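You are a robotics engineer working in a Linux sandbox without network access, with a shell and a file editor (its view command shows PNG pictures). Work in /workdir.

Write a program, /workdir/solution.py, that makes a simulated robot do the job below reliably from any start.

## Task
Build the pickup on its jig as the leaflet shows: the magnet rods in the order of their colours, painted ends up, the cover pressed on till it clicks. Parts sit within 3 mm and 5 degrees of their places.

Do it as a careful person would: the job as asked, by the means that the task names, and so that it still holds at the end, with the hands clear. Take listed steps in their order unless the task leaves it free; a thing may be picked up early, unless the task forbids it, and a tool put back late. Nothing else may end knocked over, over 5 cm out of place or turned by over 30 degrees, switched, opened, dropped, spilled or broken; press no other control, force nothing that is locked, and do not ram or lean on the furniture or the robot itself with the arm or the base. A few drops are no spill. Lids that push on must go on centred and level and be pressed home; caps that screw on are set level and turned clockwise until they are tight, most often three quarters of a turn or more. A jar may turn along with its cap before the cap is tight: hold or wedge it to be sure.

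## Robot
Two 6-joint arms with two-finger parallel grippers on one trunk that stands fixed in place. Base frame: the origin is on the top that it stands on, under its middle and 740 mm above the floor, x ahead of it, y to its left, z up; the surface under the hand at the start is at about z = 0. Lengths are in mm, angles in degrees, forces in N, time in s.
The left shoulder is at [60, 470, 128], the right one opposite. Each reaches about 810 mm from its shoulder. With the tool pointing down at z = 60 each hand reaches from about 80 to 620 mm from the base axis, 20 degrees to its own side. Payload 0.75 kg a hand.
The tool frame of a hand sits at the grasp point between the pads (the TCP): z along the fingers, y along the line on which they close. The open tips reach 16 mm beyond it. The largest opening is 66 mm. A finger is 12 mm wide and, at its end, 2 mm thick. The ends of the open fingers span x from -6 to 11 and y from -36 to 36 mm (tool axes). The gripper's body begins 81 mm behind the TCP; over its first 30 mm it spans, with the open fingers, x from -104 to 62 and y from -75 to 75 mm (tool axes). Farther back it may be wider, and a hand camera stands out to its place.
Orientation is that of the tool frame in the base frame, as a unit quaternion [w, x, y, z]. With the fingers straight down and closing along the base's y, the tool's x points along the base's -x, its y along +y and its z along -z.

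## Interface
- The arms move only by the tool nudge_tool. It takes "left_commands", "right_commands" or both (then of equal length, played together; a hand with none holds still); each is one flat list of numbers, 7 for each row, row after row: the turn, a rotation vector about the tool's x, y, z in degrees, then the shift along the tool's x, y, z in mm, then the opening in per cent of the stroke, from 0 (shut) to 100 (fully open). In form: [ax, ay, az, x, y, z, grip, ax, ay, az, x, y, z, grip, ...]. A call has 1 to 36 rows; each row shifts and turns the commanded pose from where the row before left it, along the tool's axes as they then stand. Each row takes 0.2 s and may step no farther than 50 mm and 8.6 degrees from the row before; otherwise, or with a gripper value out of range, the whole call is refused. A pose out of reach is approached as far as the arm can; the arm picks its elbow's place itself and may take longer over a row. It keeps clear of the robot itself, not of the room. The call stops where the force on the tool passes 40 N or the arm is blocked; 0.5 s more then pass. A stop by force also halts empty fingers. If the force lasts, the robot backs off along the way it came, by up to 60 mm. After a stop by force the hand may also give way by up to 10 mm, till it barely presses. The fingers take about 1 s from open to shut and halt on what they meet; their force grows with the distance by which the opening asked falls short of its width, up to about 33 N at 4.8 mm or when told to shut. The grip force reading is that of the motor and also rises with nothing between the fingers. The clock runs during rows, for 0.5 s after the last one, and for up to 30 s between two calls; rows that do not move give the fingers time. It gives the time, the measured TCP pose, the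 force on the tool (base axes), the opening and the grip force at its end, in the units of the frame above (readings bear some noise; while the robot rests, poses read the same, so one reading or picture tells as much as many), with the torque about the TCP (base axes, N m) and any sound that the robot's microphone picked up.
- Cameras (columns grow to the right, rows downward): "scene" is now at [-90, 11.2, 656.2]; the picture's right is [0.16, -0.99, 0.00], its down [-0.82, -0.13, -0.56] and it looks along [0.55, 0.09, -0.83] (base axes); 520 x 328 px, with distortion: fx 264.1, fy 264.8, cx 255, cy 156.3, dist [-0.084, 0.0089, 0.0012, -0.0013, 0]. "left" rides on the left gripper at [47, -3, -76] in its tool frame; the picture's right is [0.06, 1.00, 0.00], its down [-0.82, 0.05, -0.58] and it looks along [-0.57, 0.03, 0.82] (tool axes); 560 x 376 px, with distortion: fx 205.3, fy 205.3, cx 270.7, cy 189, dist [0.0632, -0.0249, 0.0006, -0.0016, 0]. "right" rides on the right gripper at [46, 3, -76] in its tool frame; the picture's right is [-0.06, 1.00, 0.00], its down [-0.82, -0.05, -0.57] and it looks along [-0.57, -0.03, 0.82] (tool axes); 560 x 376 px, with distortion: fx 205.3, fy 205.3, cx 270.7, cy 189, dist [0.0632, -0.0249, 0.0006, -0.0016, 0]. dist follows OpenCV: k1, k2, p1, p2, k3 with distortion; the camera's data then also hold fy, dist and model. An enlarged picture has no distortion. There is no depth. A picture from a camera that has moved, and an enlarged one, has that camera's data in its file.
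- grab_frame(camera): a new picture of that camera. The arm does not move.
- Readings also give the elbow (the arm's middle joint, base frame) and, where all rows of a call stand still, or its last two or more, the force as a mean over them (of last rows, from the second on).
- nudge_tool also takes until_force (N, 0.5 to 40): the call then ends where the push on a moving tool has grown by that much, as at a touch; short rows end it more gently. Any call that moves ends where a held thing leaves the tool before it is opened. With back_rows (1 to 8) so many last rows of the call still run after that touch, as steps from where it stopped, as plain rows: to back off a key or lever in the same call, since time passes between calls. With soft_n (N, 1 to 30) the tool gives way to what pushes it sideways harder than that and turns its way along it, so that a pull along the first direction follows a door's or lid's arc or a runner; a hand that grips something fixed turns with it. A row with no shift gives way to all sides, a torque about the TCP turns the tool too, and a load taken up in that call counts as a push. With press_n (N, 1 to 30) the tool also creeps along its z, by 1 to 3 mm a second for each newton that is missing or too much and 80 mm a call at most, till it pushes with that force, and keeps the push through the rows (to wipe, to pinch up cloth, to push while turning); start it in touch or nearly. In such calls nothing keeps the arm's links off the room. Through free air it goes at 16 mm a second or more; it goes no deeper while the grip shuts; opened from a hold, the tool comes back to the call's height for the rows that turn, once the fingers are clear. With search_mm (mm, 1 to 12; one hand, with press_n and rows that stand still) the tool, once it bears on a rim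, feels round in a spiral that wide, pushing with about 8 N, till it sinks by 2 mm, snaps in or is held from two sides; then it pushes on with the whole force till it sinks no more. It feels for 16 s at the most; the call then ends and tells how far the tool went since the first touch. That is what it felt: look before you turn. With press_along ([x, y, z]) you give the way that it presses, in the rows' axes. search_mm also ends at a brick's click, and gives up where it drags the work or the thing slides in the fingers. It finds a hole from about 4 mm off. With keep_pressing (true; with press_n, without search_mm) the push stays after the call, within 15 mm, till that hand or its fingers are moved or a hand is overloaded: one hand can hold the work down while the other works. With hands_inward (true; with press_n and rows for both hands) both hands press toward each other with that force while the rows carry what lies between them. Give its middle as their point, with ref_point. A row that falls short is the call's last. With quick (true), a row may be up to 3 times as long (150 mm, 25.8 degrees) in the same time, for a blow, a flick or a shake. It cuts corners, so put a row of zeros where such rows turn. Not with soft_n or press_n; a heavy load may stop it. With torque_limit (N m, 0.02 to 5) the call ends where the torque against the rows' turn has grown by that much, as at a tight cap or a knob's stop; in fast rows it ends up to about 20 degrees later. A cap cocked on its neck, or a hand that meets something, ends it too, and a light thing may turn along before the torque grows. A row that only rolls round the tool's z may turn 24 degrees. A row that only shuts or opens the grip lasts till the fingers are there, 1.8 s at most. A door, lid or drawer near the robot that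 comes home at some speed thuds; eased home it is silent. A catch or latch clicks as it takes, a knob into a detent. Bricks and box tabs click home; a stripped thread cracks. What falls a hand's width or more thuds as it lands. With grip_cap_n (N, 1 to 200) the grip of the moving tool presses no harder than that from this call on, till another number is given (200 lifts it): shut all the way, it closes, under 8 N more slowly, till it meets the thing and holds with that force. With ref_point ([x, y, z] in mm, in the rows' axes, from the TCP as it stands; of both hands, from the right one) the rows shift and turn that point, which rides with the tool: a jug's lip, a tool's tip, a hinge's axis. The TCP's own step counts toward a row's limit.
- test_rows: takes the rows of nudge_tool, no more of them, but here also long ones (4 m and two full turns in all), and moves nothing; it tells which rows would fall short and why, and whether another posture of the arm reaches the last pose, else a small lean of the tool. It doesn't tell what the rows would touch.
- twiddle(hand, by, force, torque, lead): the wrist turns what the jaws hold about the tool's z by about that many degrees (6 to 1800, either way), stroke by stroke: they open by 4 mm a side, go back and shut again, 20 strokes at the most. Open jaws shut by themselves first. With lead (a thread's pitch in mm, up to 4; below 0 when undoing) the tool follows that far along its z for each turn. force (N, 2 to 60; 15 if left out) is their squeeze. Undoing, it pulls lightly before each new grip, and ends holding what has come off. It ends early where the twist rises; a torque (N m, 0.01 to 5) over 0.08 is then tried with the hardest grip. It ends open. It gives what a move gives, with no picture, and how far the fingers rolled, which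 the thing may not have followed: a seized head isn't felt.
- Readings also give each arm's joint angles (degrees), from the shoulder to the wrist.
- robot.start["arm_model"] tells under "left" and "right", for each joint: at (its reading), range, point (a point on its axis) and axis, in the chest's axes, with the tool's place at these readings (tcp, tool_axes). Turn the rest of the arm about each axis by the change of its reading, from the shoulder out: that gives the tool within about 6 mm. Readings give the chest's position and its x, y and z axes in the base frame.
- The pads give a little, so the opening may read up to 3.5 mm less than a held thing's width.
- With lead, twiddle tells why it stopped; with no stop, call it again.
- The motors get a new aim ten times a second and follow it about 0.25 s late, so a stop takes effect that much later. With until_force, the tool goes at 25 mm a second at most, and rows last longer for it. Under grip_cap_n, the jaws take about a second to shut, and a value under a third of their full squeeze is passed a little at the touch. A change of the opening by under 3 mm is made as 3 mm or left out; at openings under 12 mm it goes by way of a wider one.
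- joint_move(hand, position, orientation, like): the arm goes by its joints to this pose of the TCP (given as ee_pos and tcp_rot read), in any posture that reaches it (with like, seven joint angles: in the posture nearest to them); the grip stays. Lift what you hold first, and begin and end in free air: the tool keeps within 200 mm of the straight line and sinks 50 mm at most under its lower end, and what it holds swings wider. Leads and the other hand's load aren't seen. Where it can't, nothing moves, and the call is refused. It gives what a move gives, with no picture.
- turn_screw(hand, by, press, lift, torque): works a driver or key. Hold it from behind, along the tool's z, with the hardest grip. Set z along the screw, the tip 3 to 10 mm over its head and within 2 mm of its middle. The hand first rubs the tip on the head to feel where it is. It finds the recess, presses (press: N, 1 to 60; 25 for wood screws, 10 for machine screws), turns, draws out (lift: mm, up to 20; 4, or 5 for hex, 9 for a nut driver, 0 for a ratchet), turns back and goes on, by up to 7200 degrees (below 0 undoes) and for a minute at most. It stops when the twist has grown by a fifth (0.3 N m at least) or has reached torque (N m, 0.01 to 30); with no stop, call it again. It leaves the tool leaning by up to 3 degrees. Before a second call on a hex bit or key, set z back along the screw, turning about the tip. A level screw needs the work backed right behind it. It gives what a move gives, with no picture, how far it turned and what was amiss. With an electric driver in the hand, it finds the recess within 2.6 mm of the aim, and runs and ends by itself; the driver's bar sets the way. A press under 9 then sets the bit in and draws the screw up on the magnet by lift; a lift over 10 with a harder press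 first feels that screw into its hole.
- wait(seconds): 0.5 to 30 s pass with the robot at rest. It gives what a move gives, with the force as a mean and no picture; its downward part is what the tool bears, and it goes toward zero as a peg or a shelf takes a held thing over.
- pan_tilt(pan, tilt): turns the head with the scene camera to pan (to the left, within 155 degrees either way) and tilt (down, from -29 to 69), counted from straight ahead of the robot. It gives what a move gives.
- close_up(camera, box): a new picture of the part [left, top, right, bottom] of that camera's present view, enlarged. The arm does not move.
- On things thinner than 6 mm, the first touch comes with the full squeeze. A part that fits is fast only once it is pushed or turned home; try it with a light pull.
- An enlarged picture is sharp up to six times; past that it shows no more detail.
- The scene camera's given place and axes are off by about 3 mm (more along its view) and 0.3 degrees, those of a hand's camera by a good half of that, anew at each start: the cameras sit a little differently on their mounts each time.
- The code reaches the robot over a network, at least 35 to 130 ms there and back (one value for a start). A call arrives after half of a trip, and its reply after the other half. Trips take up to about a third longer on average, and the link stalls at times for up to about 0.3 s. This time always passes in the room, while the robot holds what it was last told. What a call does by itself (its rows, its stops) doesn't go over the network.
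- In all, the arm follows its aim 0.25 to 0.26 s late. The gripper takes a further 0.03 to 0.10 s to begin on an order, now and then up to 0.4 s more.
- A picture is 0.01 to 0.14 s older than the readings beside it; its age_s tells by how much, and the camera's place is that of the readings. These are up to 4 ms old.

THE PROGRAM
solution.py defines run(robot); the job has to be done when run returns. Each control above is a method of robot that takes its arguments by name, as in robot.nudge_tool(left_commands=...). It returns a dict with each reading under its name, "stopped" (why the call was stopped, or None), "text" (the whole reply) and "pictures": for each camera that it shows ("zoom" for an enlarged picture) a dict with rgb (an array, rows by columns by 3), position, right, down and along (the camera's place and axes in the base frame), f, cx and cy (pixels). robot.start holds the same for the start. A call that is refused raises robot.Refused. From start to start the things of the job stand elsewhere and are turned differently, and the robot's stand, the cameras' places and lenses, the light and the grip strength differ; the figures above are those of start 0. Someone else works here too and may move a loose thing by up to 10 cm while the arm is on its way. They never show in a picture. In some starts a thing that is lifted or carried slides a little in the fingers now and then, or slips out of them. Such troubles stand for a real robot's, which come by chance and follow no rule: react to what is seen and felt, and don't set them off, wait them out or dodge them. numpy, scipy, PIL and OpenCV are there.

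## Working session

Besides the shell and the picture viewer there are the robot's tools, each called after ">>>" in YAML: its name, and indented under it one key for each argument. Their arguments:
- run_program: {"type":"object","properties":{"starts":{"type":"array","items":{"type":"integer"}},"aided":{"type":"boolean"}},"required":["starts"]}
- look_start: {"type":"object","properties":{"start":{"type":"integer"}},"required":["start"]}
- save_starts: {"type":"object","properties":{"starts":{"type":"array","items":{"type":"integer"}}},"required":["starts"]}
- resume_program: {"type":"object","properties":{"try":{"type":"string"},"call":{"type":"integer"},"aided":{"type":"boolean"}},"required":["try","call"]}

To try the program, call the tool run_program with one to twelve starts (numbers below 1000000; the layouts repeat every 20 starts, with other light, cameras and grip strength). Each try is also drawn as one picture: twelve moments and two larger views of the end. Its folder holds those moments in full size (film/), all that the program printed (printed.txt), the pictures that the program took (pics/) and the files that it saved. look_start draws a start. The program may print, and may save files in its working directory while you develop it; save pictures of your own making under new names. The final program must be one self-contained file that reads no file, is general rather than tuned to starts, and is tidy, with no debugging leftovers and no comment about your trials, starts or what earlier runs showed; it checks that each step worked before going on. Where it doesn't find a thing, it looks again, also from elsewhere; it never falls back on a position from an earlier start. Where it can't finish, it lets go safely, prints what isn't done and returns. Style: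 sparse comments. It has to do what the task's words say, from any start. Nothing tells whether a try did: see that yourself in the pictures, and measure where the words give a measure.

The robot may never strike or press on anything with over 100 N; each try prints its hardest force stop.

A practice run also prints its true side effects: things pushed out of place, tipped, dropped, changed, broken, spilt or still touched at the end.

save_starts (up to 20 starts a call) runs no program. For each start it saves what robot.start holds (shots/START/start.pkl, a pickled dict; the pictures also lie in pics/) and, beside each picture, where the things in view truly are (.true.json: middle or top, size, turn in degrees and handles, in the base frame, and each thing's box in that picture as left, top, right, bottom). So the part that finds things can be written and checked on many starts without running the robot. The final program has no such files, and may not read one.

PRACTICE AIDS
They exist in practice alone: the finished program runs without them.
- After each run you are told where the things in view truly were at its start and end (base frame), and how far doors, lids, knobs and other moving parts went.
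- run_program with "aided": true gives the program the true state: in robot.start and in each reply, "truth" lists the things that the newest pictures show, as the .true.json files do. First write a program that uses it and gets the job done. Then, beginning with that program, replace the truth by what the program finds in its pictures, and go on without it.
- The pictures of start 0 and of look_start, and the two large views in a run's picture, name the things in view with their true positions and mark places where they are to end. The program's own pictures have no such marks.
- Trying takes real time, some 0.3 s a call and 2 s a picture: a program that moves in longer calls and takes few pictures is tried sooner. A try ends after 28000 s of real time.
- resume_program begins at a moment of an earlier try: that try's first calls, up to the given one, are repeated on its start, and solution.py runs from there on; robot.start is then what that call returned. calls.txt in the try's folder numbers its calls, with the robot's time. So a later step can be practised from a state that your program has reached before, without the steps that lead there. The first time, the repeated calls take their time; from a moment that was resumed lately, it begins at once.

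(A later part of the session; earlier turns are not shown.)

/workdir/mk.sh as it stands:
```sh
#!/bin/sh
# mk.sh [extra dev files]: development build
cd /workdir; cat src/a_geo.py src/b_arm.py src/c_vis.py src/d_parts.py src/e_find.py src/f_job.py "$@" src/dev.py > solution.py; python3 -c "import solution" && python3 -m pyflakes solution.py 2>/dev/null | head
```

```bash
cd /workdir && cat src/e_find.py src/dev.py
```

```text
# ---------------------------------------------------------------- finding things

def hsv(rgb):
    return np.moveaxis(cv2.cvtColor(np.asarray(rgb, np.float32), cv2.COLOR_RGB2HSV), -1, 0)


def tinted(rgb, middle, spread, least):
    hue, saturation, value = hsv(rgb)
    return (np.abs((hue - middle + 180) % 360 - 180) < spread) & (saturation > least) & (value > 12)


def paint(rgb, colour):
    """How strongly pixels have a rod's colour; paint lies above 1."""
    weights = dict(red=(2.5, -4.25, 1.75), yellow=(0, 2.75, -2.75), blue=(0, -5, 5))[colour]
    return rgb @ np.array(weights) / (rgb.max(-1) + 6)


def blobs(mask, close=1, trim=1):
    """The pixels (column, row) of each patch of a mask, the largest first."""
    mask = mask.astype(np.uint8)
    for operation, size in ((cv2.MORPH_CLOSE, close), (cv2.MORPH_OPEN, trim)):
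        mask = cv2.morphologyEx(mask, operation, cv2.getStructuringElement(cv2.MORPH_ELLIPSE, (size, size)))
    count, labels = cv2.connectedComponents(mask)
    rows, columns = np.nonzero(labels)
    pixels, labels = np.c_[columns, rows].astype(float), labels[rows, columns]
    return sorted((pixels[labels == k] for k in range(1, count)), key=len, reverse=True)


def colour_row(rgb):
    """The colours of six dots in an even row from left to right, and the row's middle; or None."""
    dots = [(b.mean(0), colour) for colour in RODS for b in blobs(paint(rgb, colour) > .9)
            if 3 < len(b) and np.ptp(b, axis=0).max() < min(24, 2 + 2 * np.ptp(b, axis=0).min())]
    places, rows = np.array([dot[0] for dot in dots]), []
    for a, b in itertools.permutations(places, 2):
        if b[0] - a[0] > max(30, 8 * abs(b[1] - a[1])):
            misses = norm(np.linspace(a, b, 6)[:, None] - places) / norm(b - a)
            colours = [dots[k][1] for k in misses.argmin(1)]
            if misses.min(1).max() < .025 and all(colours.count(colour) == 2 for colour in RODS):
                rows.append((norm(b - a), colours, (a + b) / 2))
    return max(rows, key=lambda row: row[0])[1:] if rows else None


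class Head:
    def __init__(self, robot, tilt):
        robot.pan_tilt(pan=0, tilt=tilt)
        self.robot, self.lens = robot, robot.grab_frame(camera='scene')['pictures']['scene']
        self.cam = View(self.lens).cam

    def look(self, points, margin):
        box = zoom_box(self.lens, at(inv(self.cam), points), margin)
        return View(self.robot.close_up(camera='scene', box=box)['pictures']['zoom'])


class Survey:
    """The table as a camera sees it, laid out as a plan with one pixel a millimetre."""
    FAR, HEIGHT = 530, 20.

    def __init__(self, head, half_width, jig, seated):
        self.half_width, self.seated = half_width, seated
        x, y = np.meshgrid(self.FAR - np.arange(self.FAR + 30.), half_width - np.arange(2. * half_width), indexing='ij')
        self.grid = np.stack([x, y, np.full(x.shape, self.HEIGHT)], -1)
        self.plan = np.full(self.grid.shape, WOOD)
        self.scan(head)
        self.leaflet = self.place_leaflet()
        self.jig = jig if jig is not None and self.shows_jig(jig) else self.place_jig()
        board = self.patches(self.value < 160, 1, 41)[0].astype(np.float32)
        self.slabs = [(self.lay(board, BOARD), np.sort(cv2.minAreaRect(board)[1])[::-1] / 2 - 2), (self.jig, (46, 9)),
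                      (self.jig @ shift(z=-12), JIG.high[:2])]
        self.slabs += [(self.jig @ t.pose @ shift(z=high[2]), high[:2]) for t in seated for _, high in t.part.solids[:2]]

    def scan(self, camera):
        """Draws the plan from close-ups, in neutral light."""
        self.look = camera.look
        plan, shown = np.zeros(self.grid.shape), np.zeros(self.grid.shape[:2], bool)
        for rows, columns in itertools.product(*(np.array_split(np.arange(n), 3) for n in shown.shape)):
            tile = np.ix_(rows, columns)
            view = self.look(self.grid[tile][[0, 0, -1, -1], [0, -1, 0, -1]], 8)
            uv = view.project(self.grid[tile])
            plan[tile], shown[tile] = view.sample(uv), view.shows(uv)
        middle = shown & (np.abs(self.grid[..., :2] - [200, 0]) < [200, 350]).all(-1)
        self.gain = np.exp(np.log(np.maximum(self.plan[middle], 8) / np.maximum(plan[middle], 8)).mean(0))
        self.plan = np.where(shown[..., None], np.maximum(plan * self.gain, 0), WOOD).astype(np.float32)
        self.eye = view.cam[:3, 3]
        _, saturation, self.value = hsv(self.plan)
        self.white = (saturation < .25) & (self.value > 165)

    def patches(self, mask, close=1, trim=1):
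        """The blobs of a mask that belong neither to the leaflet nor to the head's post."""
        points = self.place(np.moveaxis(np.indices(mask.shape)[::-1], 0, -1), 0)
        free = (at(inv(self.leaflet), points)[..., 0] < -3) & (np.hypot(np.maximum(self.grid[..., 0] - 8, 0), self.grid[..., 1]) > 60)
        return blobs(mask & free, close, trim)

    def place(self, pixel, z):
        """The point at that height which a pixel of the plan shows."""
        point = self.grid[0, 0] - np.asarray(pixel) @ [[0, 1, 0], [1, 0, 0]]
        return self.eye + (point - self.eye) * (z - self.eye[2]) / (self.HEIGHT - self.eye[2])

    def lay(self, pixels, z):
        """The level pose at that height in the middle of a patch, with x along its length."""
        middle, size, angle = cv2.minAreaRect(pixels.astype(np.float32))
        return shift(*self.place(middle, z)) @ turn(z=-90 - angle + 90 * (size[1] > size[0]))

    def ground(self, points):
        """The height of the table, the board or the jig under some points."""
        return np.max([M[2, 3] * (np.abs(at(inv(M), points)[..., :2]) < half).all(-1) for M, half in self.slabs], 0)

    def floor(self, pixel, height):
        """The height of what bears the thing that a pixel shows at some height above its foot."""
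        return max(z * (self.ground(self.place(pixel, z + height)) >= z) for z in (M[2, 3] for M, _ in self.slabs))

    def place_leaflet(self):
        """The middle of the leaflet's foot, with x pointing behind it."""
        rows = np.nonzero((self.white.sum(1) > 300) & (self.grid[:, 0, 0] > 250))[0]
        if len(rows) == 0:
            raise Failed('the leaflet is not to be seen')
        paper = self.white[:rows.max() + 25]
        foot = self.place([[c, np.nonzero(paper[:, c])[0].max()] for c in np.nonzero(paper[rows.max() - 10])[0]], 0)
        slope, offset = theilslopes(foot[:, 0], foot[:, 1], method='joint')[:2]
        y = foot[[0, -1], 1].mean()
        return shift(offset + slope * y, y) @ turn(z=-np.degrees(np.arctan(slope)))

    def order(self):
        """The colours of the rods, as the leaflet's view from above gives them."""
        for y in (-125, 0, 125):
            row = colour_row(self.look(at(self.leaflet, [[x, y, 1.38 * x] for x in (0, 85)]), 30).img * self.gain)
            if row:
                return row[0]
        raise Failed('the leaflet can\'t be read')

    def shows_jig(self, M):
        view = self.look(at(M, JIG.corners), 15)
        found, quality = find_jig(view, M, self.seated, (5, 5, 1, .1, .1, 2), 10)
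        trace('headjig', view, JIG, M, found, quality)
        return quality > .33 and norm(untwist(inv(M) @ found)) < 7

    def place_jig(self):
        for pixels in [b for b in self.patches(tinted(self.plan, 215, 40, .04), 9, 7) if 3500 < len(b) < 13000][:1]:
            M = shift(z=19) @ self.lay(pixels, BAR - 19)
            red = at(inv(M), self.place(np.argwhere((paint(self.plan, 'red') > 1) & (self.value > 105))[:, ::-1], BAR - 12))
            sides = [((np.abs(red[:, 0]) < 32) & (np.abs(red[:, 1] - y) < 7)).sum() for y in (-33, 33)]
            if max(sides) > 50:
                return M @ turn(z=180 * np.argmax(sides))
        raise Failed('the jig is not to be seen')

    def fit(self, part, pixels, tilts):
        """The level pose of a part that shows in a patch, and how well the part fits there at one of some tilts."""
        z = self.floor(pixels.mean(0), part.middle[2]) + 9 * (part is PLATE) + part.middle[2]
        poses = [self.lay(pixels, z) @ turn(z=yaw) @ turn(x=roll) @ turn(y=pitch) @ shift(*-part.middle)
                 for yaw in part.ways for roll, pitch in tilts]
        view = self.look(at(poses[0], part.corners), 12)
        starts = slide(view, part.edges, poses, 8 * view.scale(poses[0][:3, 3]), part.own, 1)[:6]
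        sigma = (6, 6, 6, 6, 6, 6) if len(tilts) > 1 else (6, 6, 6, .1, .1, 6)
        M, quality = best(fit(view, part.edges, start, sigma, part.own, (4, 3, 2, 2, 2)) for start in starts)
        trace('survey', view, part, poses[0], M, quality)
        middle = view.on_plane(view.project(at(M, part.middle)), z)
        return shift(*middle) @ turn(z=heading(M)) @ shift(*-part.middle), quality

    def find(self, part):
        """The loose things of a kind."""
        if isinstance(part, Rod):
            return self.rods(part)
        mask = {PLATE: tinted(self.plan, 21, 6, .57) & (self.value > 85), BOBBIN: self.value < 66, COVER: self.white}[part]
        askew = list(itertools.product((*range(-45, 46, 15), 100, 180, 260), (-15, 0, 15)))
        for close, tilts, least in (7, [(0, 0)], .45), (15, askew, .3):
            patches = [b for b in self.patches(mask, close, 7) if 450 < len(b) < 4500][:3]
            M, quality = best([(None, 0)] + [self.fit(part, pixels, tilts) for pixels in patches])
            if quality > least:
                return [Thing(part, M)]
        return []

    def rods(self, rod):
        found = []
        for pixels in self.patches((paint(self.plan, rod.colour) > 1) & (self.value > 105)):
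            seated = [at(self.jig @ t.pose, [0, 0, rod.length - 1.5]) for t in self.seated if t.part is rod]
            if any(norm(self.place(pixels.mean(0), cap[2]) - cap) < 5 for cap in seated):
                continue
            if 7 < len(pixels) < 90 and np.ptp(pixels, axis=0).max() < 13:
                z = self.floor(pixels.mean(0), rod.length - 1.5)
                found.append(Thing(rod, shift(*self.place(pixels.mean(0), z + rod.length - 1.5)[:2], z)))
        return found


def likeness(view, part, M):
    """The share of a part's bulk that shows in its colours."""
    lattice = np.array(list(itertools.product(np.linspace(.05, .95, 12), (.2, .5, .8), (.2, .5, .8))))
    uv = view.project(at(M, [low + lattice * (high - low) for (low, high), tone in zip(part.solids, part.tones) if tone]))
    pixels = view.sample(uv, view.layers)[view.shows(uv)]
    light, warmth = pixels[:, :3].max(1) / np.median(view.img.max(2)[view.hidden == 0]), pixels[:, 3] / 60
    tones = {colour: paint(pixels[:, :3], colour) > .8 for colour in RODS}
    tones.update(black=(light < .8) & (np.abs(warmth) < .25), white=(light > .8) & (np.abs(warmth) < .35), copper=warmth > .55)
    return np.any([tones[tone] for tone in part.tones if tone], 0).sum() / max(len(pixels), 1)


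def find_fallen(view, part, M):
    """A fit for each way that a part may have rolled; M gives no more than its middle and the way its length runs."""
    middle = shift(*at(M, part.middle))
    return [locate(view, part.edges, middle @ turn(z=heading(M) + yaw) @ turn(x=roll) @ shift(*-part.middle),
                   (20, 20, 14, 20, 20, 8), 30, part.own, 150, tries=6) for yaw in part.ways for roll in range(0, 360, 30)]


def find_jig(view, M, seated, sigma, radius):
    """The jig's pose in a hand camera's view: first by its colours, which nothing else shares, then by all its edges."""
    own = [box + t.pose[:3, 3] for t in seated for box in t.part.solids]
    rough = locate(view, JIG_COLOURS, M, sigma, radius, own, reaches=(48, 32, 20, 12, 8, 5, 3, 2))[0]
    return fit(view, JIG.edges, rough, sigma, own, (2, 2), M)


def find_cap(view, rod, M, radius):
    """The pose of the standing rod of that colour that is nearest to M, or None."""
    cap = at(M, [0, 0, rod.length - 1.7])
    caps = [b for b in blobs((paint(view.img, rod.colour) > 1) & (view.hidden == 0), 5, 5) if 8 < len(b) / view.scale(cap) ** 2 < 50]
    places = [p for p in (view.on_plane(b.mean(0), cap[2]) - cap for b in caps) if norm(p) < radius + 3]
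    return shift(*min(places, key=norm)) @ M if places else None


def find_held_cap(view, rod, M):
    """Slides a held rod's pose along the slit between the fingers to where its paint begins."""
    def score(pose):
        paints = [paint(view.sample(view.project(at(pose, [[[x, y, rod.length - z] for y in (-1, 0, 1) for x, z in places]]))), rod.colour)
                  for places in ([(2.4, 3.4), (2.4, 2.4), (2.4, 1.4), (.5, 0)], [(2.4, 4.7), (2.4, 5.7), (2.4, 6.7)])]
        return np.clip(paints[0], .3, 1.3).mean() - np.clip(paints[1], .3, 1.3).mean()

    across = unit(np.cross(view.tool[:3, 1], at(M, [0, 0, rod.length]) - view.cam[:3, 3]))
    best = max(np.arange(-8, 8.1, .2), key=lambda s: score(shift(*across * s) @ M) - .02 * abs(s))
    return shift(*across * best) @ M, score(shift(*across * best) @ M)


def find_foot(view, rod, M):
    """Turns a held rod's pose about its cap till the foot's edge fits too."""
    def contrast(pose):
        _, uv, n, _ = view.layout(rod.foot, pose)
        return norm((view.sample((uv + n)[None]) - view.sample((uv - n)[None]))[0].mean(0))

    top = shift(z=rod.length - 1)
    angles = np.arange(-8, 8.1, .2)
    poses = [M @ top @ turn(y=a) @ inv(top) for a in angles]
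    scores = np.array([contrast(pose) for pose in poses]) * np.exp(-.5 * (angles / 8) ** 2)
    trace('foot', angles[scores.argmax()], scores.max(), np.median(scores))
    return poses[scores.argmax()] if scores.max() > 5 else M

# ---------------------------------------------------------------- dev only
import pickle, traceback, os
np.set_printoptions(precision=2, suppress=True, linewidth=200)
LOG = []
class Spy:
    def __init__(s, robot):
        s.r, s.start, s.Refused, s.n, s.t = robot, robot.start, robot.Refused, 0, 0.
        s.last = robot.start
    def __getattr__(s, name):
        f = getattr(s.r, name)
        def g(**k):
            s.n += 1
            r = f(**k)
            s.t = r.get('time_s', s.t); s.last = r
            LOG.append(dict(kind='call', n=s.n, name=name, args=k, reply={a: b for a, b in r.items() if a != 'pictures'}))
            extra = [l for l in r.get('text', '').split('\n') if l and not l.startswith(('left_', 'right_', 'chest', 'head', 'time_s', 'left joints', 'right joints'))]
            if (extra and name not in ('close_up', 'grab_frame')) or r.get('stopped'): say('   !!', name, r.get('stopped'), ' | '.join(extra)[:400])
            return r
        return g
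SPY = OUT = None
def say(*a):
    print('[%d %.0fs]' % (SPY.n, SPY.t), *[round(float(x), 2) if isinstance(x, (float, np.floating)) else x for x in a], file=OUT, flush=True)
def note(tag, **k):
    LOG.append(dict(kind=tag, n=SPY.n, **k))
def snap(tag, v, *items):
    im = v.rgb.copy()
    for model, M, own in items:
        P, uv, n, seen = v.layout(model, M, own); d, f = v.edges(uv, n, model['outside'], 2)
        for p, s, ok in zip(uv, seen, f & (np.abs(d) < 1)):
            if s: cv2.circle(im, tuple(int(round(x * 16)) for x in p), 14, (0, 255, 0) if ok else (255, 0, 255), -1, cv2.LINE_AA, 4)
    cv2.imwrite('o%04d_%s.jpg' % (SPY.n, tag), im[..., ::-1], [cv2.IMWRITE_JPEG_QUALITY, 88])
    note('view', name=tag, cam=v.cam, tool=getattr(v, 'tool', None), poses=[i[1] for i in items], blocks=v.blocks)
def trace(tag, *a):
    if a and isinstance(a[0], View):
        v, part, M, F, q = a
        say(tag, part.name, untwist(inv(M) @ F), q)
        snap(tag + '_' + part.name.split()[0], v, (part.edges, F, part.own))
        LOG[-1].update(prior=M, part=part.name, hidden=np.packbits(v.hidden))
    else:
        say(tag, *a)
        if tag.isupper(): print(SPY.n, tag, *[round(float(x), 1) if isinstance(x, (float, np.floating)) else np.round(x, 1) if isinstance(x, np.ndarray) else x for x in a], file=BRIEF, flush=True)
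def truth(name):
    return [t for t in SPY.last.get('truth') or [] if name in t['name']]
_run = run
def run(robot):
    global SPY, OUT, BRIEF
    BRIEF = open('brief.txt', 'w')
    OUT = open('say.txt', 'w')
    SPY = Spy(robot)
    try:
        _run(SPY)
        print('END', SPY.n, SPY.t, file=BRIEF, flush=True)
    except Exception:
        say(traceback.format_exc()); print(traceback.format_exc()[-300:])
    finally:
        pickle.dump(LOG, open('log.pkl', 'wb'))
```

```bash
cd /workdir && sed -n 1,270p src/f_job.py
```

```text
# ---------------------------------------------------------------- the job

VIEWPOINTS = (8, 72, 0), (16, 62, 20), (4, 62, -20), (12, 66, 0), (10, 80, 10), (6, 66, -10)   # tilt, height, yaw


class Way(collections.namedtuple('Way', 'cost arm pose hold grasp seat')):
    """How a thing is taken and where it goes."""

    def tool(self, pose, height=0.):
        return pose @ self.hold.pose @ shift(z=height) @ self.grasp


class Job:
    def __init__(self, robot):
        self.robot = robot
        self.arms = [Arm(robot, hand) for hand in ('left', 'right')]
        self.arm = None                           # the arm at work
        self.survey, self.jig, self.loose = None, None, []
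        self.seated = []                          # things on the jig, posed in its axes
        self.held = None                          # the thing in the hand, posed in the tool's axes
        self.span, self.origin = 0., None         # its width between the fingers, and where it can be put back
        self.failures = []

    # ---- planning

    def look_round(self, tilt, half_width):
        """Finds the jig and all that is still loose with the head's camera."""
        self.park()
        self.survey = Survey(Head(self.robot, tilt), half_width, self.jig, self.seated)
        for arm in self.arms:
            if arm.jig is not None:
                arm.jig = self.survey.jig @ inv(self.jig) @ arm.jig
        self.jig = self.survey.jig
        parts = [part for part in (PLATE, BOBBIN, COVER) if not self.on_jig(part)]
        self.loose = [t for part in (*parts, *RODS.values()) for t in self.survey.find(part)]
        trace('SURVEY', *[f'{t.part.name[:3]}{t.pose[:3, 3].round().astype(int).tolist()}' for t in self.loose])

    def search(self, part):
        """Looks down with the hands' cameras for what the head's camera has missed."""
        for arm, x in itertools.product(self.arms, (190, 300, 80)):
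            self.engage(arm)
            arm.opening = STROKE
            arm.travel(shift(x, 150 * arm.side) @ turn(z=180) @ grasp(0), 200)
            self.survey.scan(arm)
            found = self.survey.find(part)
            trace('SEARCH', part.name, *[t.pose[:3, 3] for t in found])
            if found:
                self.loose += found
                return found
        raise Failed(f'no {part.name} is to be seen')

    def on_jig(self, part):
        return next((t for t in self.seated if t.part is part), None)

    def clearance(self, tool, width):
        """The fingers' least height over what lies under them, open or shut on a width."""
        corners = at(tool, np.vstack([finger_corners(gap, side) for gap in (width, width + 16) for side in (1, -1)]))
        return (corners[:, 2] - self.survey.ground(corners)).min()

    def plan(self, thing, seat, arms):
        """The cheapest way to take a thing and bring it to its seat."""
        part, rod = thing.part, isinstance(thing.part, Rod)
        others = np.vstack([t.top() for t in self.loose + [Thing(JIG, self.jig @ shift(z=-12))] if t is not thing])
        seats = [seat @ turn(z=yaw) for yaw in part.turns if yaw % 180 == 0]
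        holds = part.holds if lean(thing.pose) < 62 else part.spare
        way = Way(np.inf, *[None] * 5)
        for arm, tilt, hold in itertools.product(arms, (12, 4, 20, -4, -12), holds):
            strains = [arm.strain(self.jig @ S @ hold.pose @ grasp(tilt)) if holds is part.holds else 0 for S in seats]
            for roll, yaw in itertools.product((0, -6, 6, -12, 12, -18, 18, -24, 24)[:3 if rod else 9], part.turns):
                M, G = thing.pose @ turn(z=yaw), grasp(tilt, roll)
                cost = min(strains) + abs(tilt - 10) / 6 + abs(roll) / 2
                cost += (arm is not self.arm) + 4 * self.failures.count(((part,), arm))
                if cost >= way.cost or lean(M @ hold.pose) > 62:
                    continue
                tool, over = M @ hold.pose @ G, M @ hold.pose @ shift(z=30) @ G
                cost += arm.strain(tool) + min(arm.strain(over), 6) + norm(tool[:2, 3] - arm.base) / 100
                cost += (max(7 - finger_room(tool, hold.width + 14, others), 0) / 2) ** 2
                cost += (max(15 - body_room(tool, self.survey.leaflet), 0) / 3) ** 2
                cost += (min(self.clearance(tool, hold.width) + 1, 0) / 2) ** 2
                cost += max(-arm.side * tool[1, 3] - 130, 0) / 5
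                cost += rod * (1 - unit(arm.base - tool[:2, 3]) @ unit(tool[:2, 0])) / 2
                way = Way(cost, arm, M, hold, G, seats[np.argmin(strains)]) if cost < way.cost else way
        return way

    def park(self):
        if self.arm is not None:
            self.arm.rise()
            self.arm.move(self.arm.rest, 35)
        self.arm = None

    def engage(self, arm):
        if arm is not self.arm:
            self.park()
            self.arm = arm
        if arm.adrift:
            arm.anchor(arm.rest)
        if arm.jig is None:
            self.calibrate(arm)

    # ---- seeing with a hand's camera

    def face_jig(self, tilt, height, yaw):
        arm = self.arm
        arm.move(arm.hover(self.jig @ turn(z=90 + 90 * arm.side + yaw) @ shift(20 + tilt) @ grasp(tilt), height))

    def calibrate(self, arm):
        """Finds the camera's place from the fingers' edges, and the joints' errors from views of the jig."""
        sights, jig, mounted = [], self.jig, False

        def errors(x):
            J = shift(*x[6:8]) @ self.jig @ turn(z=x[8])
            misses = [untwist(inv(J) @ arm.chain.fk(q + x[:6]) @ arm.mount @ C) / [.5, .5, .6, .5, .5, .2] for q, C in sights]
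            return np.concatenate(misses + [x[:6] / 2.5, x[6:] / [3, 3, .7]])

        arm.opening = STROKE
        for viewpoint in VIEWPOINTS:
            self.face_jig(*viewpoint)
            mounted = mounted or self.find_mount(arm)
            view = arm.look(at(jig, JIG.corners), 8 if sights else 20)
            M, quality = find_jig(view, jig, self.seated, (20, 20, 14, 6, 6, 8), 35)
            trace('jig', view, JIG, jig, M, quality)
            if mounted and quality > .55:
                sights.append((arm.q, inv(view.cam) @ M))
                result = least_squares(errors, np.zeros(9), loss='soft_l1', f_scale=2)
                x = result.x
                trace('offset', x, np.abs(result.fun).max())
                arm.offset, jig = x[:6], shift(*x[6:8]) @ self.jig @ turn(z=x[8])
            if len(sights) == 3:
                arm.jig = jig
                return
        raise Failed(f'the {arm.hand} hand\'s camera can\'t make out the jig')

    def find_mount(self, arm):
        view = arm.look(at(arm.pose(), np.vstack([finger_corners(arm.gap, side)[2:4] for side in (1, -1)])), 14)
        view.hidden[:] = 0
        M, quality = locate(view, finger_model(arm.gap), view.tool, (6, 6, 8, .1, .1, .1), 10, reaches=(8, 6, 4, 3, 2, 2))
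        trace('fingers', untwist(inv(view.tool) @ M), quality)
        if quality > .6:
            arm.mount = inv(M) @ view.cam
        return quality > .6

    def face(self, tool):
        """Goes to a pose for looking, drawn back from the leaflet as far as need be."""
        lack = max(15 - body_room(tool, self.survey.leaflet), 0)
        self.arm.travel(shift(*-lack * self.survey.leaflet[:3, 0]) @ tool, 0)

    def see(self, part, M, radius, sigma):
        """Where a loose thing is, within a radius of where it should be."""
        view = self.arm.look(at(M, part.corners), 4 + radius)
        if isinstance(part, Rod):
            start = find_cap(view, part, M, radius)
            found, quality = (M, 0) if start is None else locate(view, part.edges, start, sigma, 1.5, step=2)
        else:
            found, quality = locate(view, part.edges, M, sigma, radius, part.own, guesses=60 if radius < 10 else 200)
        trace('see', view, part, M, found, quality)
        if radius > 20 and part in (BOBBIN, COVER) and quality * self.likely(view, part, found) < .58:
            return self.see_fallen(part, M)
        if quality < .47:
            raise Failed(f'the {part.name} is not where it was')
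        return found

    def likely(self, view, part, M):
        """Near 1 for a pose that shows the part's colours and lies on what is under it, rather than in it."""
        middle = at(M, part.middle * [1, 0, 1])
        sunk = max(self.survey.ground(middle) + 1 - middle[2], 0)
        return min(likeness(view, part, M) / .8, 1) / (1 + (sunk / 5) ** 2)

    def see_fallen(self, part, M):
        """Where a thing is that may have fallen over: the pose that fits best in views from both sides."""
        views, over = [], shift(*at(M, part.middle)) @ turn(z=heading(self.arm.pose()))
        for roll in (-16, 16):
            self.face(over @ turn(x=roll) @ shift(z=55) @ grasp(8))
            views.append(self.arm.look(at(M, part.corners), 28))
        scored = [(M, 0)]
        for pose in (pose for view in views for pose, quality in find_fallen(view, part, M) if quality > .4):
            fits = [fit(view, part.edges, pose, (1.5, 1.5, 1.5, 2, 2, 1), part.own, (6, 4, 3, 2, 2)) for view in views]
            scored.append((fits[1][0], np.prod([quality * self.likely(view, part, P) for view, (P, quality) in zip(views, fits)])))
        found, score = best(scored)
        for view in views: trace('fallen', view, part, M, found, score)
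        trace('FALLEN', at(found, part.middle), *['%.0f:%.2f' % (lean(P), q) for P, q in sorted(scored, key=lambda p: -p[1])[:6]])
        if score < .27:
            raise Failed(f'the {part.name} is not where it was')
        return found

    def holds(self):
        return self.held is not None and abs(self.arm.gap + 1.3 - self.span) < 2.5

    def see_held(self, view=None):
        """Brings the pose of the thing in the hand up to date."""
        arm, part, close = self.arm, self.held.part, view is None
        if not self.holds():
            raise Failed(f'the {part.name} is not in the hand')
        view = view or arm.look(at(arm.pose() @ self.held.pose, part.corners), 8)
        M = view.tool @ self.held.pose
        if isinstance(part, Rod):
            start, painted = find_held_cap(view, part, M)
            if not close:
                return self.see_held() if norm((start - M)[:3, 3]) > .7 else None
            view.hidden[:] = 0
            found, quality = fit(view, part.edges, start, (1, .4, 1, .2, .2, .01), reaches=(5, 4, 3, 2, 2))
            found, quality = find_foot(view, part, found), min(quality, painted)
        else:
            found, quality = locate(view, part.edges, M, (3, 1, 3, 2, 3, 1), 5, part.own)
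            if quality < .42:
                found, quality = best([(found, quality), locate(view, part.edges, M, (12, 1, 8, 4, 20, 2), 14, part.own, 200)])
        trace('held', view, part, M, found, quality)
        if quality < .3:
            raise Failed(f'the {part.name} has turned in the hand')
        self.held.pose = inv(view.tool) @ found

    def hide_held(self, view):
        view.blocks = [(view.tool @ self.held.pose, low - .3, high + .3) for low, high in self.held.part.solids]

    def see_jig(self):
        """Brings the poses of the jig and the held thing up to date."""
        arm = self.arm
        near = np.sign(arm.pose()[:3, 0] @ arm.jig[:3, 0])
        view = arm.look(at(arm.jig, [[x * near, y, -12] for x in (64, -15) for y in (-42, 42)]), 2)
        if not isinstance(self.held.part, Rod):
            self.see_held(view)
        self.hide_held(view)
        found, quality = find_jig(view, arm.jig, self.seated, (5, 5, 4, 1, 1, 2), 8)
        trace('base', view, JIG, arm.jig, found, quality)
        if quality < .4:
            raise Failed('the jig is not where it was')
        arm.jig = found if quality > .5 else arm.jig

    def see_hole(self, seat):
        """The same from close up, for a rod and the bobbin."""
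        arm, bobbin = self.arm, self.on_jig(BOBBIN).pose
        near = np.sign(arm.pose()[:3, 0] @ arm.jig[:3, 0])
        points = at(arm.jig, seat[:3, 3] + [[28 * near, 0, 0], [-6 * near, 0, 15]])
        view = arm.look(np.vstack([points, at(arm.pose() @ self.held.pose, self.held.part.corners)]), 3)
        self.see_held(view)
        self.hide_held(view)
        view.blocks += [(arm.jig @ t.pose, t.part.low, t.part.high) for t in self.seated if isinstance(t.part, Rod)]
        found, quality = locate(view, BOBBIN.edges, arm.jig @ bobbin, (2, 2, 1.5, .4, .4, 1), 2, BOBBIN.own, 8)
        trace('hole', view, BOBBIN, arm.jig @ bobbin, found, quality)
        arm.jig = found @ inv(bobbin) if quality > .3 else arm.jig

    def measure(self, seat):
        """The held thing's pose in its seat's axes."""
        if isinstance(self.held.part, Rod):
            self.see_hole(seat)
        else:
            self.see_jig()
        return inv(self.arm.jig @ seat) @ self.arm.pose() @ self.held.pose

    def sits(self, part, seat, within):
        arm = self.arm
        view = arm.look(at(arm.jig, JIG.corners), 5)
        jig, quality = find_jig(view, arm.jig, self.seated + [Thing(part, seat)], (5, 5, 4, 1.5, 1.5, 2), 8)
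        trace('check', view, JIG, arm.jig, jig, quality)
        arm.jig = jig if quality > .5 else arm.jig
        M = arm.jig @ seat
        if isinstance(part, Rod):
            view = arm.look(at(M, part.corners), 10)
            found, quality = locate(view, part.edges, M, (1, 1, 1.5, .2, .2, .01), 2, guesses=4, step=2)
        else:
            found, quality = locate(view, part.edges, M, (3, 3, 3, 3, 3, 2), 3, part.own)
        trace('check', view, part, M, found, quality)
        miss = norm(at(found, part.corners) - at(M, part.corners)).max()
        trace('CHECK', part.name, miss, quality, likeness(view, part, found))
        return miss < within and quality > .48 and likeness(view, part, found) > .5

    def check(self, part, seat, within=2.8):
        """Makes sure, with the hand clear and from a second place if need be, that a thing sits in its seat."""
        if not self.sits(part, seat, within):
```

```bash
cd /workdir && sed -n 271,520p src/f_job.py; cat rep.py
```

```text
            self.face_jig(*VIEWPOINTS[3])
            if not self.sits(part, seat, within):
                raise Failed(f'the {part.name} does not sit in its place')

    # ---- handling

    def approach(self, thing, seat):
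        """Brings a hand over a thing and sees how it lies; plans anew if it lies askew."""
        part, way = thing.part, self.plan(thing, seat, self.arms)
        if way.arm is None:
            raise Failed(f'the {part.name} is out of reach')
        trace('PLAN', part.name, thing.pose[:3, 3], lean(thing.pose), way.cost, way.arm.hand, rotvec((way.grasp @ turn(x=180))[:3, :3]))
        self.engage(way.arm)
        way.arm.opening = STROKE
        self.face(way.tool(way.pose, 48))
        thing.pose = self.see(part, way.pose, 22, part.sigma * [2, 2, 2.5, 2, 2, 1.5])
        askew = norm(untwist(inv(way.pose) @ thing.pose)[3:]) > 8
        way = self.plan(thing, seat, [way.arm]) if askew else way
        if askew: trace('REPLAN', lean(thing.pose), way.cost, way.arm and rotvec((way.grasp @ turn(x=180))[:3, :3]))
        if way.cost > 60:
            raise Failed(f'the fingers can\'t get at the {part.name}')
        if askew:
            self.face(shift(z=35) @ way.tool(thing.pose))
        return way

    def pick(self, thing, way):
        arm, part, M = self.arm, thing.part, thing.pose
        upright = lean(way.hold.pose) < 1         # a fallen thing shows too few edges from here
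        arm.opening = way.hold.width + 16
        arm.move(arm.hover(way.tool(M, 28 if part is PLATE else 18), 0), 10)
        M = self.see(part, M, 5, part.sigma) if upright else M
        lift = np.clip(2 - self.clearance(way.tool(M), way.hold.width), 0, 7)
        arm.move(way.tool(M, lift), 4)
        for _ in range(3):
            arm.trim(way.tool(M, lift), TIP, 0, 1., 2.)
            M = self.see(part, M, 2, part.sigma / 2) if upright else M
            miss = untwist(inv(way.tool(M, lift)) @ arm.pose())
            trace('grasp miss', miss, lift)
            if norm(miss[:2]) < 2 and abs(miss[2]) < 1.8:
                break
        if np.abs(miss[:3]).max() > 3.5:
            raise Failed(f'the fingers don\'t get round the {part.name}')
        if lift > 1:
            arm.lower(way.tool(M, lift), TIP, min(lift, 4.5))
        self.take(Thing(part, M), way.hold)
        self.origin = arm.pose()
        self.loose.remove(thing)
        arm.rise()
        if upright:
            self.see_held()

    def take(self, thing, hold):
        """Shuts the fingers, which square a thing up and bring it to their middle."""
        self.arm.grip(0)
        trace('gap', self.arm.gap)
        pose = inv(self.arm.pose()) @ thing.pose @ hold.pose
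        squared = rot(np.degrees(np.cross(pose[:3, 1], [0, -1, 0]))) @ pose[:3, :3]
        self.held, self.span = Thing(thing.part, frame(squared, pose[:3, 3] * [1, 0, 1]) @ inv(hold.pose)), hold.width

    def plan_hand_over(self, taker, seat):
        """Where in the air a fallen thing is offered, and how the other hand takes it; both hands lean alike."""
        part, G, ways = self.held.part, grasp(10), []
        aside = shift(-4 * np.sign(inv(self.held.pose)[0, 3]))
        for yaw, roll, back, S in itertools.product((0, 180), (-90, -45, 45, 90), (0, 180), [seat @ turn(z=a) for a in part.turns]):
            M = shift(260, 0, 190) @ turn(z=yaw) @ turn(x=roll)
            offer, hold = M @ inv(self.held.pose), Hold(aside @ turn(z=back) @ part.holds[0].pose, part.holds[0].width)
            cost = self.arm.strain(offer) + abs(180 - lean(offer) - lean(M)) + 5 * taker.strain(self.jig @ S @ hold.pose @ G)
            ways.append(Way(cost + sum(taker.strain(M @ hold.pose @ shift(z=z) @ G) for z in (0, 60)), taker, M, hold, G, S))
        return min(ways, key=lambda way: way.cost)

    def hand_over(self, seat):
        """Passes a thing that was picked up on its side or back to the other hand, which takes it the right way."""
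        giver, taker = self.arms if self.arm is self.arms[0] else self.arms[::-1]
        part, grip, way = self.held.part, (self.held, self.span), self.plan_hand_over(taker, seat)
        trace('HANDOVER', way.cost, rotvec(way.pose[:3, :3]), giver.chain.posture(way.pose @ inv(self.held.pose)), taker.chain.posture(way.tool(way.pose)))
        if way.cost == np.inf or not self.holds():
            raise Failed(f'the {part.name} can\'t be turned over')
        lay = self.origin @ self.held.pose
        giver.rise(150)
        giver.move(way.pose @ inv(self.held.pose))
        full, empty = giver, taker
        try:
            self.arm, taker.opening, M = taker, way.hold.width + 30, giver.pose() @ self.held.pose
            taker.move(way.tool(M, 80))
            for height, radius, sigma in (40, 14, (10, 10, 8, 25, 10, 6)), (18, 5, (4, 4, 3, 3, 3, 3)):
                taker.move(way.tool(M, height), 8)
                M = self.see(part, M, radius, sigma)
            for _ in range(2):
                taker.move(way.tool(M), 5)
            trace('miss', untwist(inv(way.tool(M)) @ taker.pose()))
            self.take(Thing(part, M), way.hold)
            if not self.holds():
                self.held, self.span = grip
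                raise Failed(f'the other hand misses the {part.name}')
            full, empty = taker, giver
        finally:
            self.arm = full
            empty.grip(44)
            empty.move(empty.pose() @ shift(z=-70), 10)
            empty.move(empty.rest, 35)
        spots = [shift(*lay[:2, 3], self.survey.ground(lay[:3, 3])) @ turn(z=heading(lay) + yaw) for yaw in (0, 180)]
        self.origin = min((spot @ inv(self.held.pose) for spot in spots), key=taker.strain)
        return way

    def goal(self, seat, height):
        return self.arm.jig @ seat @ shift(z=height) @ inv(self.held.pose)

    def stand_off(self, seat, height, **how):
        self.arm.move(self.arm.above(self.goal(seat, height), self.held.pose[:3, 3], 4.5), 5, **how)

    def peck(self, seat, height, beyond, enough):
        """Aims the held thing and lowers it from the height at which it begins to go in; True if it went in."""
        arm, part = self.arm, self.held.part
        self.measure(seat)
        arm.trim(self.goal(seat, height), self.held.pose[:3, 3], 3.5, .6, 5 if isinstance(part, Rod) else .6)
        for more in (0, 3):
            arm.lower(self.goal(seat, height), self.held.pose[:3, 3], beyond + more)
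            error = shift(z=-height) @ self.measure(seat)
            trace('PECK', part.name, untwist(error))
            depth = -at(error, [[x * part.high[0], 0, 0] for x in (-.9, .9)])[:, 2].max()
            if depth > enough and norm(error[:2, 3]) < 2.5:
                return True
            if depth < 1.3:
                return False
        return isinstance(part, Rod) and depth > 1.8

    def insert(self, seat, height, beyond, enough, clear=0.):
        arm = self.arm
        for attempt in range(3):
            goal = self.goal(seat, height + clear)
            if attempt:
                arm.rise()
                arm.move(arm.hover(shift(*25 * arm.jig[:3, 1]) @ goal, 30))
                self.see_held()
            arm.travel(goal, 20)
            self.see_jig()
            if clear:
                self.stand_off(seat, height + clear)
            for k in range(5):
                self.stand_off(seat, height, free=k == 0)
                if self.peck(seat, height, beyond, enough):
                    return
        raise Failed(f'the {self.held.part.name} does not go into its place')

    def press_home(self, seat):
        """Presses on the cover's top, with the fingertips on both sides of the rods, till it clicks."""
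        arm = self.arm
        for x in (0, -16, 16, 0):
            if arm.snapped:
                return
            self.check(COVER, seat, 7)
            arm.opening = 12
            goal = arm.jig @ seat @ shift(x, 0, COVER.high[2]) @ grasp(0)
            arm.move(arm.hover(goal, 20), 12)
            arm.move(arm.above(goal, TIP, 8), 5)
            arm.trim(goal, TIP, 8, 1., 3.)
            arm.lower(goal, TIP, 2)
            arm.press(30, 10)
            trace('PRESS', x, arm.snapped, untwist(inv(goal) @ arm.pose()))
            arm.rise(100)
        if not arm.snapped:
            raise Failed('the cover does not click')

    def release(self):
        self.arm.relax()
        self.arm.grip(self.span + 14)
        self.held = None

    def let_go(self):
        """Puts what the hand holds back where it came from."""
        arm = self.arm
        if self.holds():
            trace('PUTBACK', self.held.part.name)
            arm.travel(self.origin, 16)
            arm.trim(self.origin, TIP, 14, .6, 2.)
            arm.lower(self.origin, TIP, 0)
        if self.held is not None:
            self.release()

    def bring_home(self, part, seat):
        if isinstance(part, Rod):
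            self.insert(seat, 15, 6.5, 3)
        elif part is COVER:
            self.arm.snapped = False
            self.insert(seat, 13, 14, 3, clear=6)
            self.arm.press(8, 3)
            self.arm.press(30, 8)
            trace('PRESS', self.arm.snapped)
        else:
            self.insert(seat, PIN_TOP - part.seat, PIN_TOP - part.seat + 1, 2.8)

    def fit_part(self, part, seat):
        things = [t for t in self.loose if t.part is part] or self.search(part)
        thing = min(things, key=lambda t: self.plan(t, seat, self.arms).cost) if len(things) > 1 else things[0]
        way = self.approach(thing, seat)
        self.pick(thing, way)
        if lean(way.hold.pose) > 1:
            way = self.hand_over(seat)
        try:
            self.bring_home(part, way.seat)
        except Failed as failure:
            trace('LOST?', str(failure))
            if self.holds():
                raise                             # otherwise it has slipped out, maybe into its seat
        self.release()
        self.arm.rise(100)
        if part is COVER:
            self.press_home(way.seat)
        self.check(part, way.seat)
        self.seated.append(Thing(part, way.seat))

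    def persist(self, step, *arguments):
        """Tries a step again, after a new look round, till it works."""
        for attempt in range(5):
            try:
                if attempt or self.survey is None:
                    self.let_go()
                    self.look_round(*((56, 350), (50, 420))[attempt > 1])
                return step(*arguments)
            except (Failed, self.robot.Refused) as failure:
                trace('FAILED', str(failure))
                trouble = failure
                self.failures.append((arguments[:1], self.arm))
        raise Failed(str(trouble))

    def build(self):
        for arm in self.arms:
            arm.anchor(arm.rest)
        rods = [(RODS[colour], x) for colour, x in zip(self.persist(lambda: self.survey.order()), HOLES)]
        for arm in self.arms[::-1]:
            self.persist(self.engage, arm)
        for part, x in [(PLATE, 0), (BOBBIN, 0), *sorted(rods, key=lambda rod: rod[0].length), (COVER, 0)]:
            self.persist(self.fit_part, part, shift(x, 0, part.seat))


def run(robot):
    job = Job(robot)
    for step in job.build, job.let_go, job.park:
        try:
            step()
        except (Failed, robot.Refused) as trouble:
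            print('Not done:', trouble)
import sys,glob,re
import numpy as np
pk={}
for d in sorted(glob.glob(sys.argv[1]+'_start*')):
    b=open(d+'/brief.txt').read().split('\n');s=open(d+'/say.txt').read().split('\n')
    seq=''
    for l in b:
        w=l.split()
        if len(w)<2: continue
        if w[1]=='PLAN': seq+=' '+w[2][:2]+':'
        if w[1]=='PECK': seq+='.'
        if w[1]=='PRESS': seq+='P' if 'True' in l else 'p'
        if w[1]=='FAILED': seq+=' [%s %s]'%(w[0],' '.join(w[2:])[:70])
        if w[1].isupper() and w[1] not in('PLAN','PECK','PRESS','FAILED','CHECK','SURVEY'): seq+=' <%s %s>'%(w[0],' '.join(w[1:])[:40])
        if w[0]=='END': seq+=' END '+w[2]
    print(d[5:],seq,open(d+'/printed.txt').read().strip()[-200:])
    for l in s:
        if '] held' in l:
            v=[float(x) for x in l.split('[')[2].split(']')[0].split()]
            if sum(x*x for x in v[:3])>float(sys.argv[2] if len(sys.argv)>2 else 2.2)**2: print('      ',l)
        if '!!' in l and 'heard: snap' not in l: print('      ',l[:200])
```

```bash
cd /workdir && ./mk.sh && cp -r src src_025
```

```text
(no output)
```

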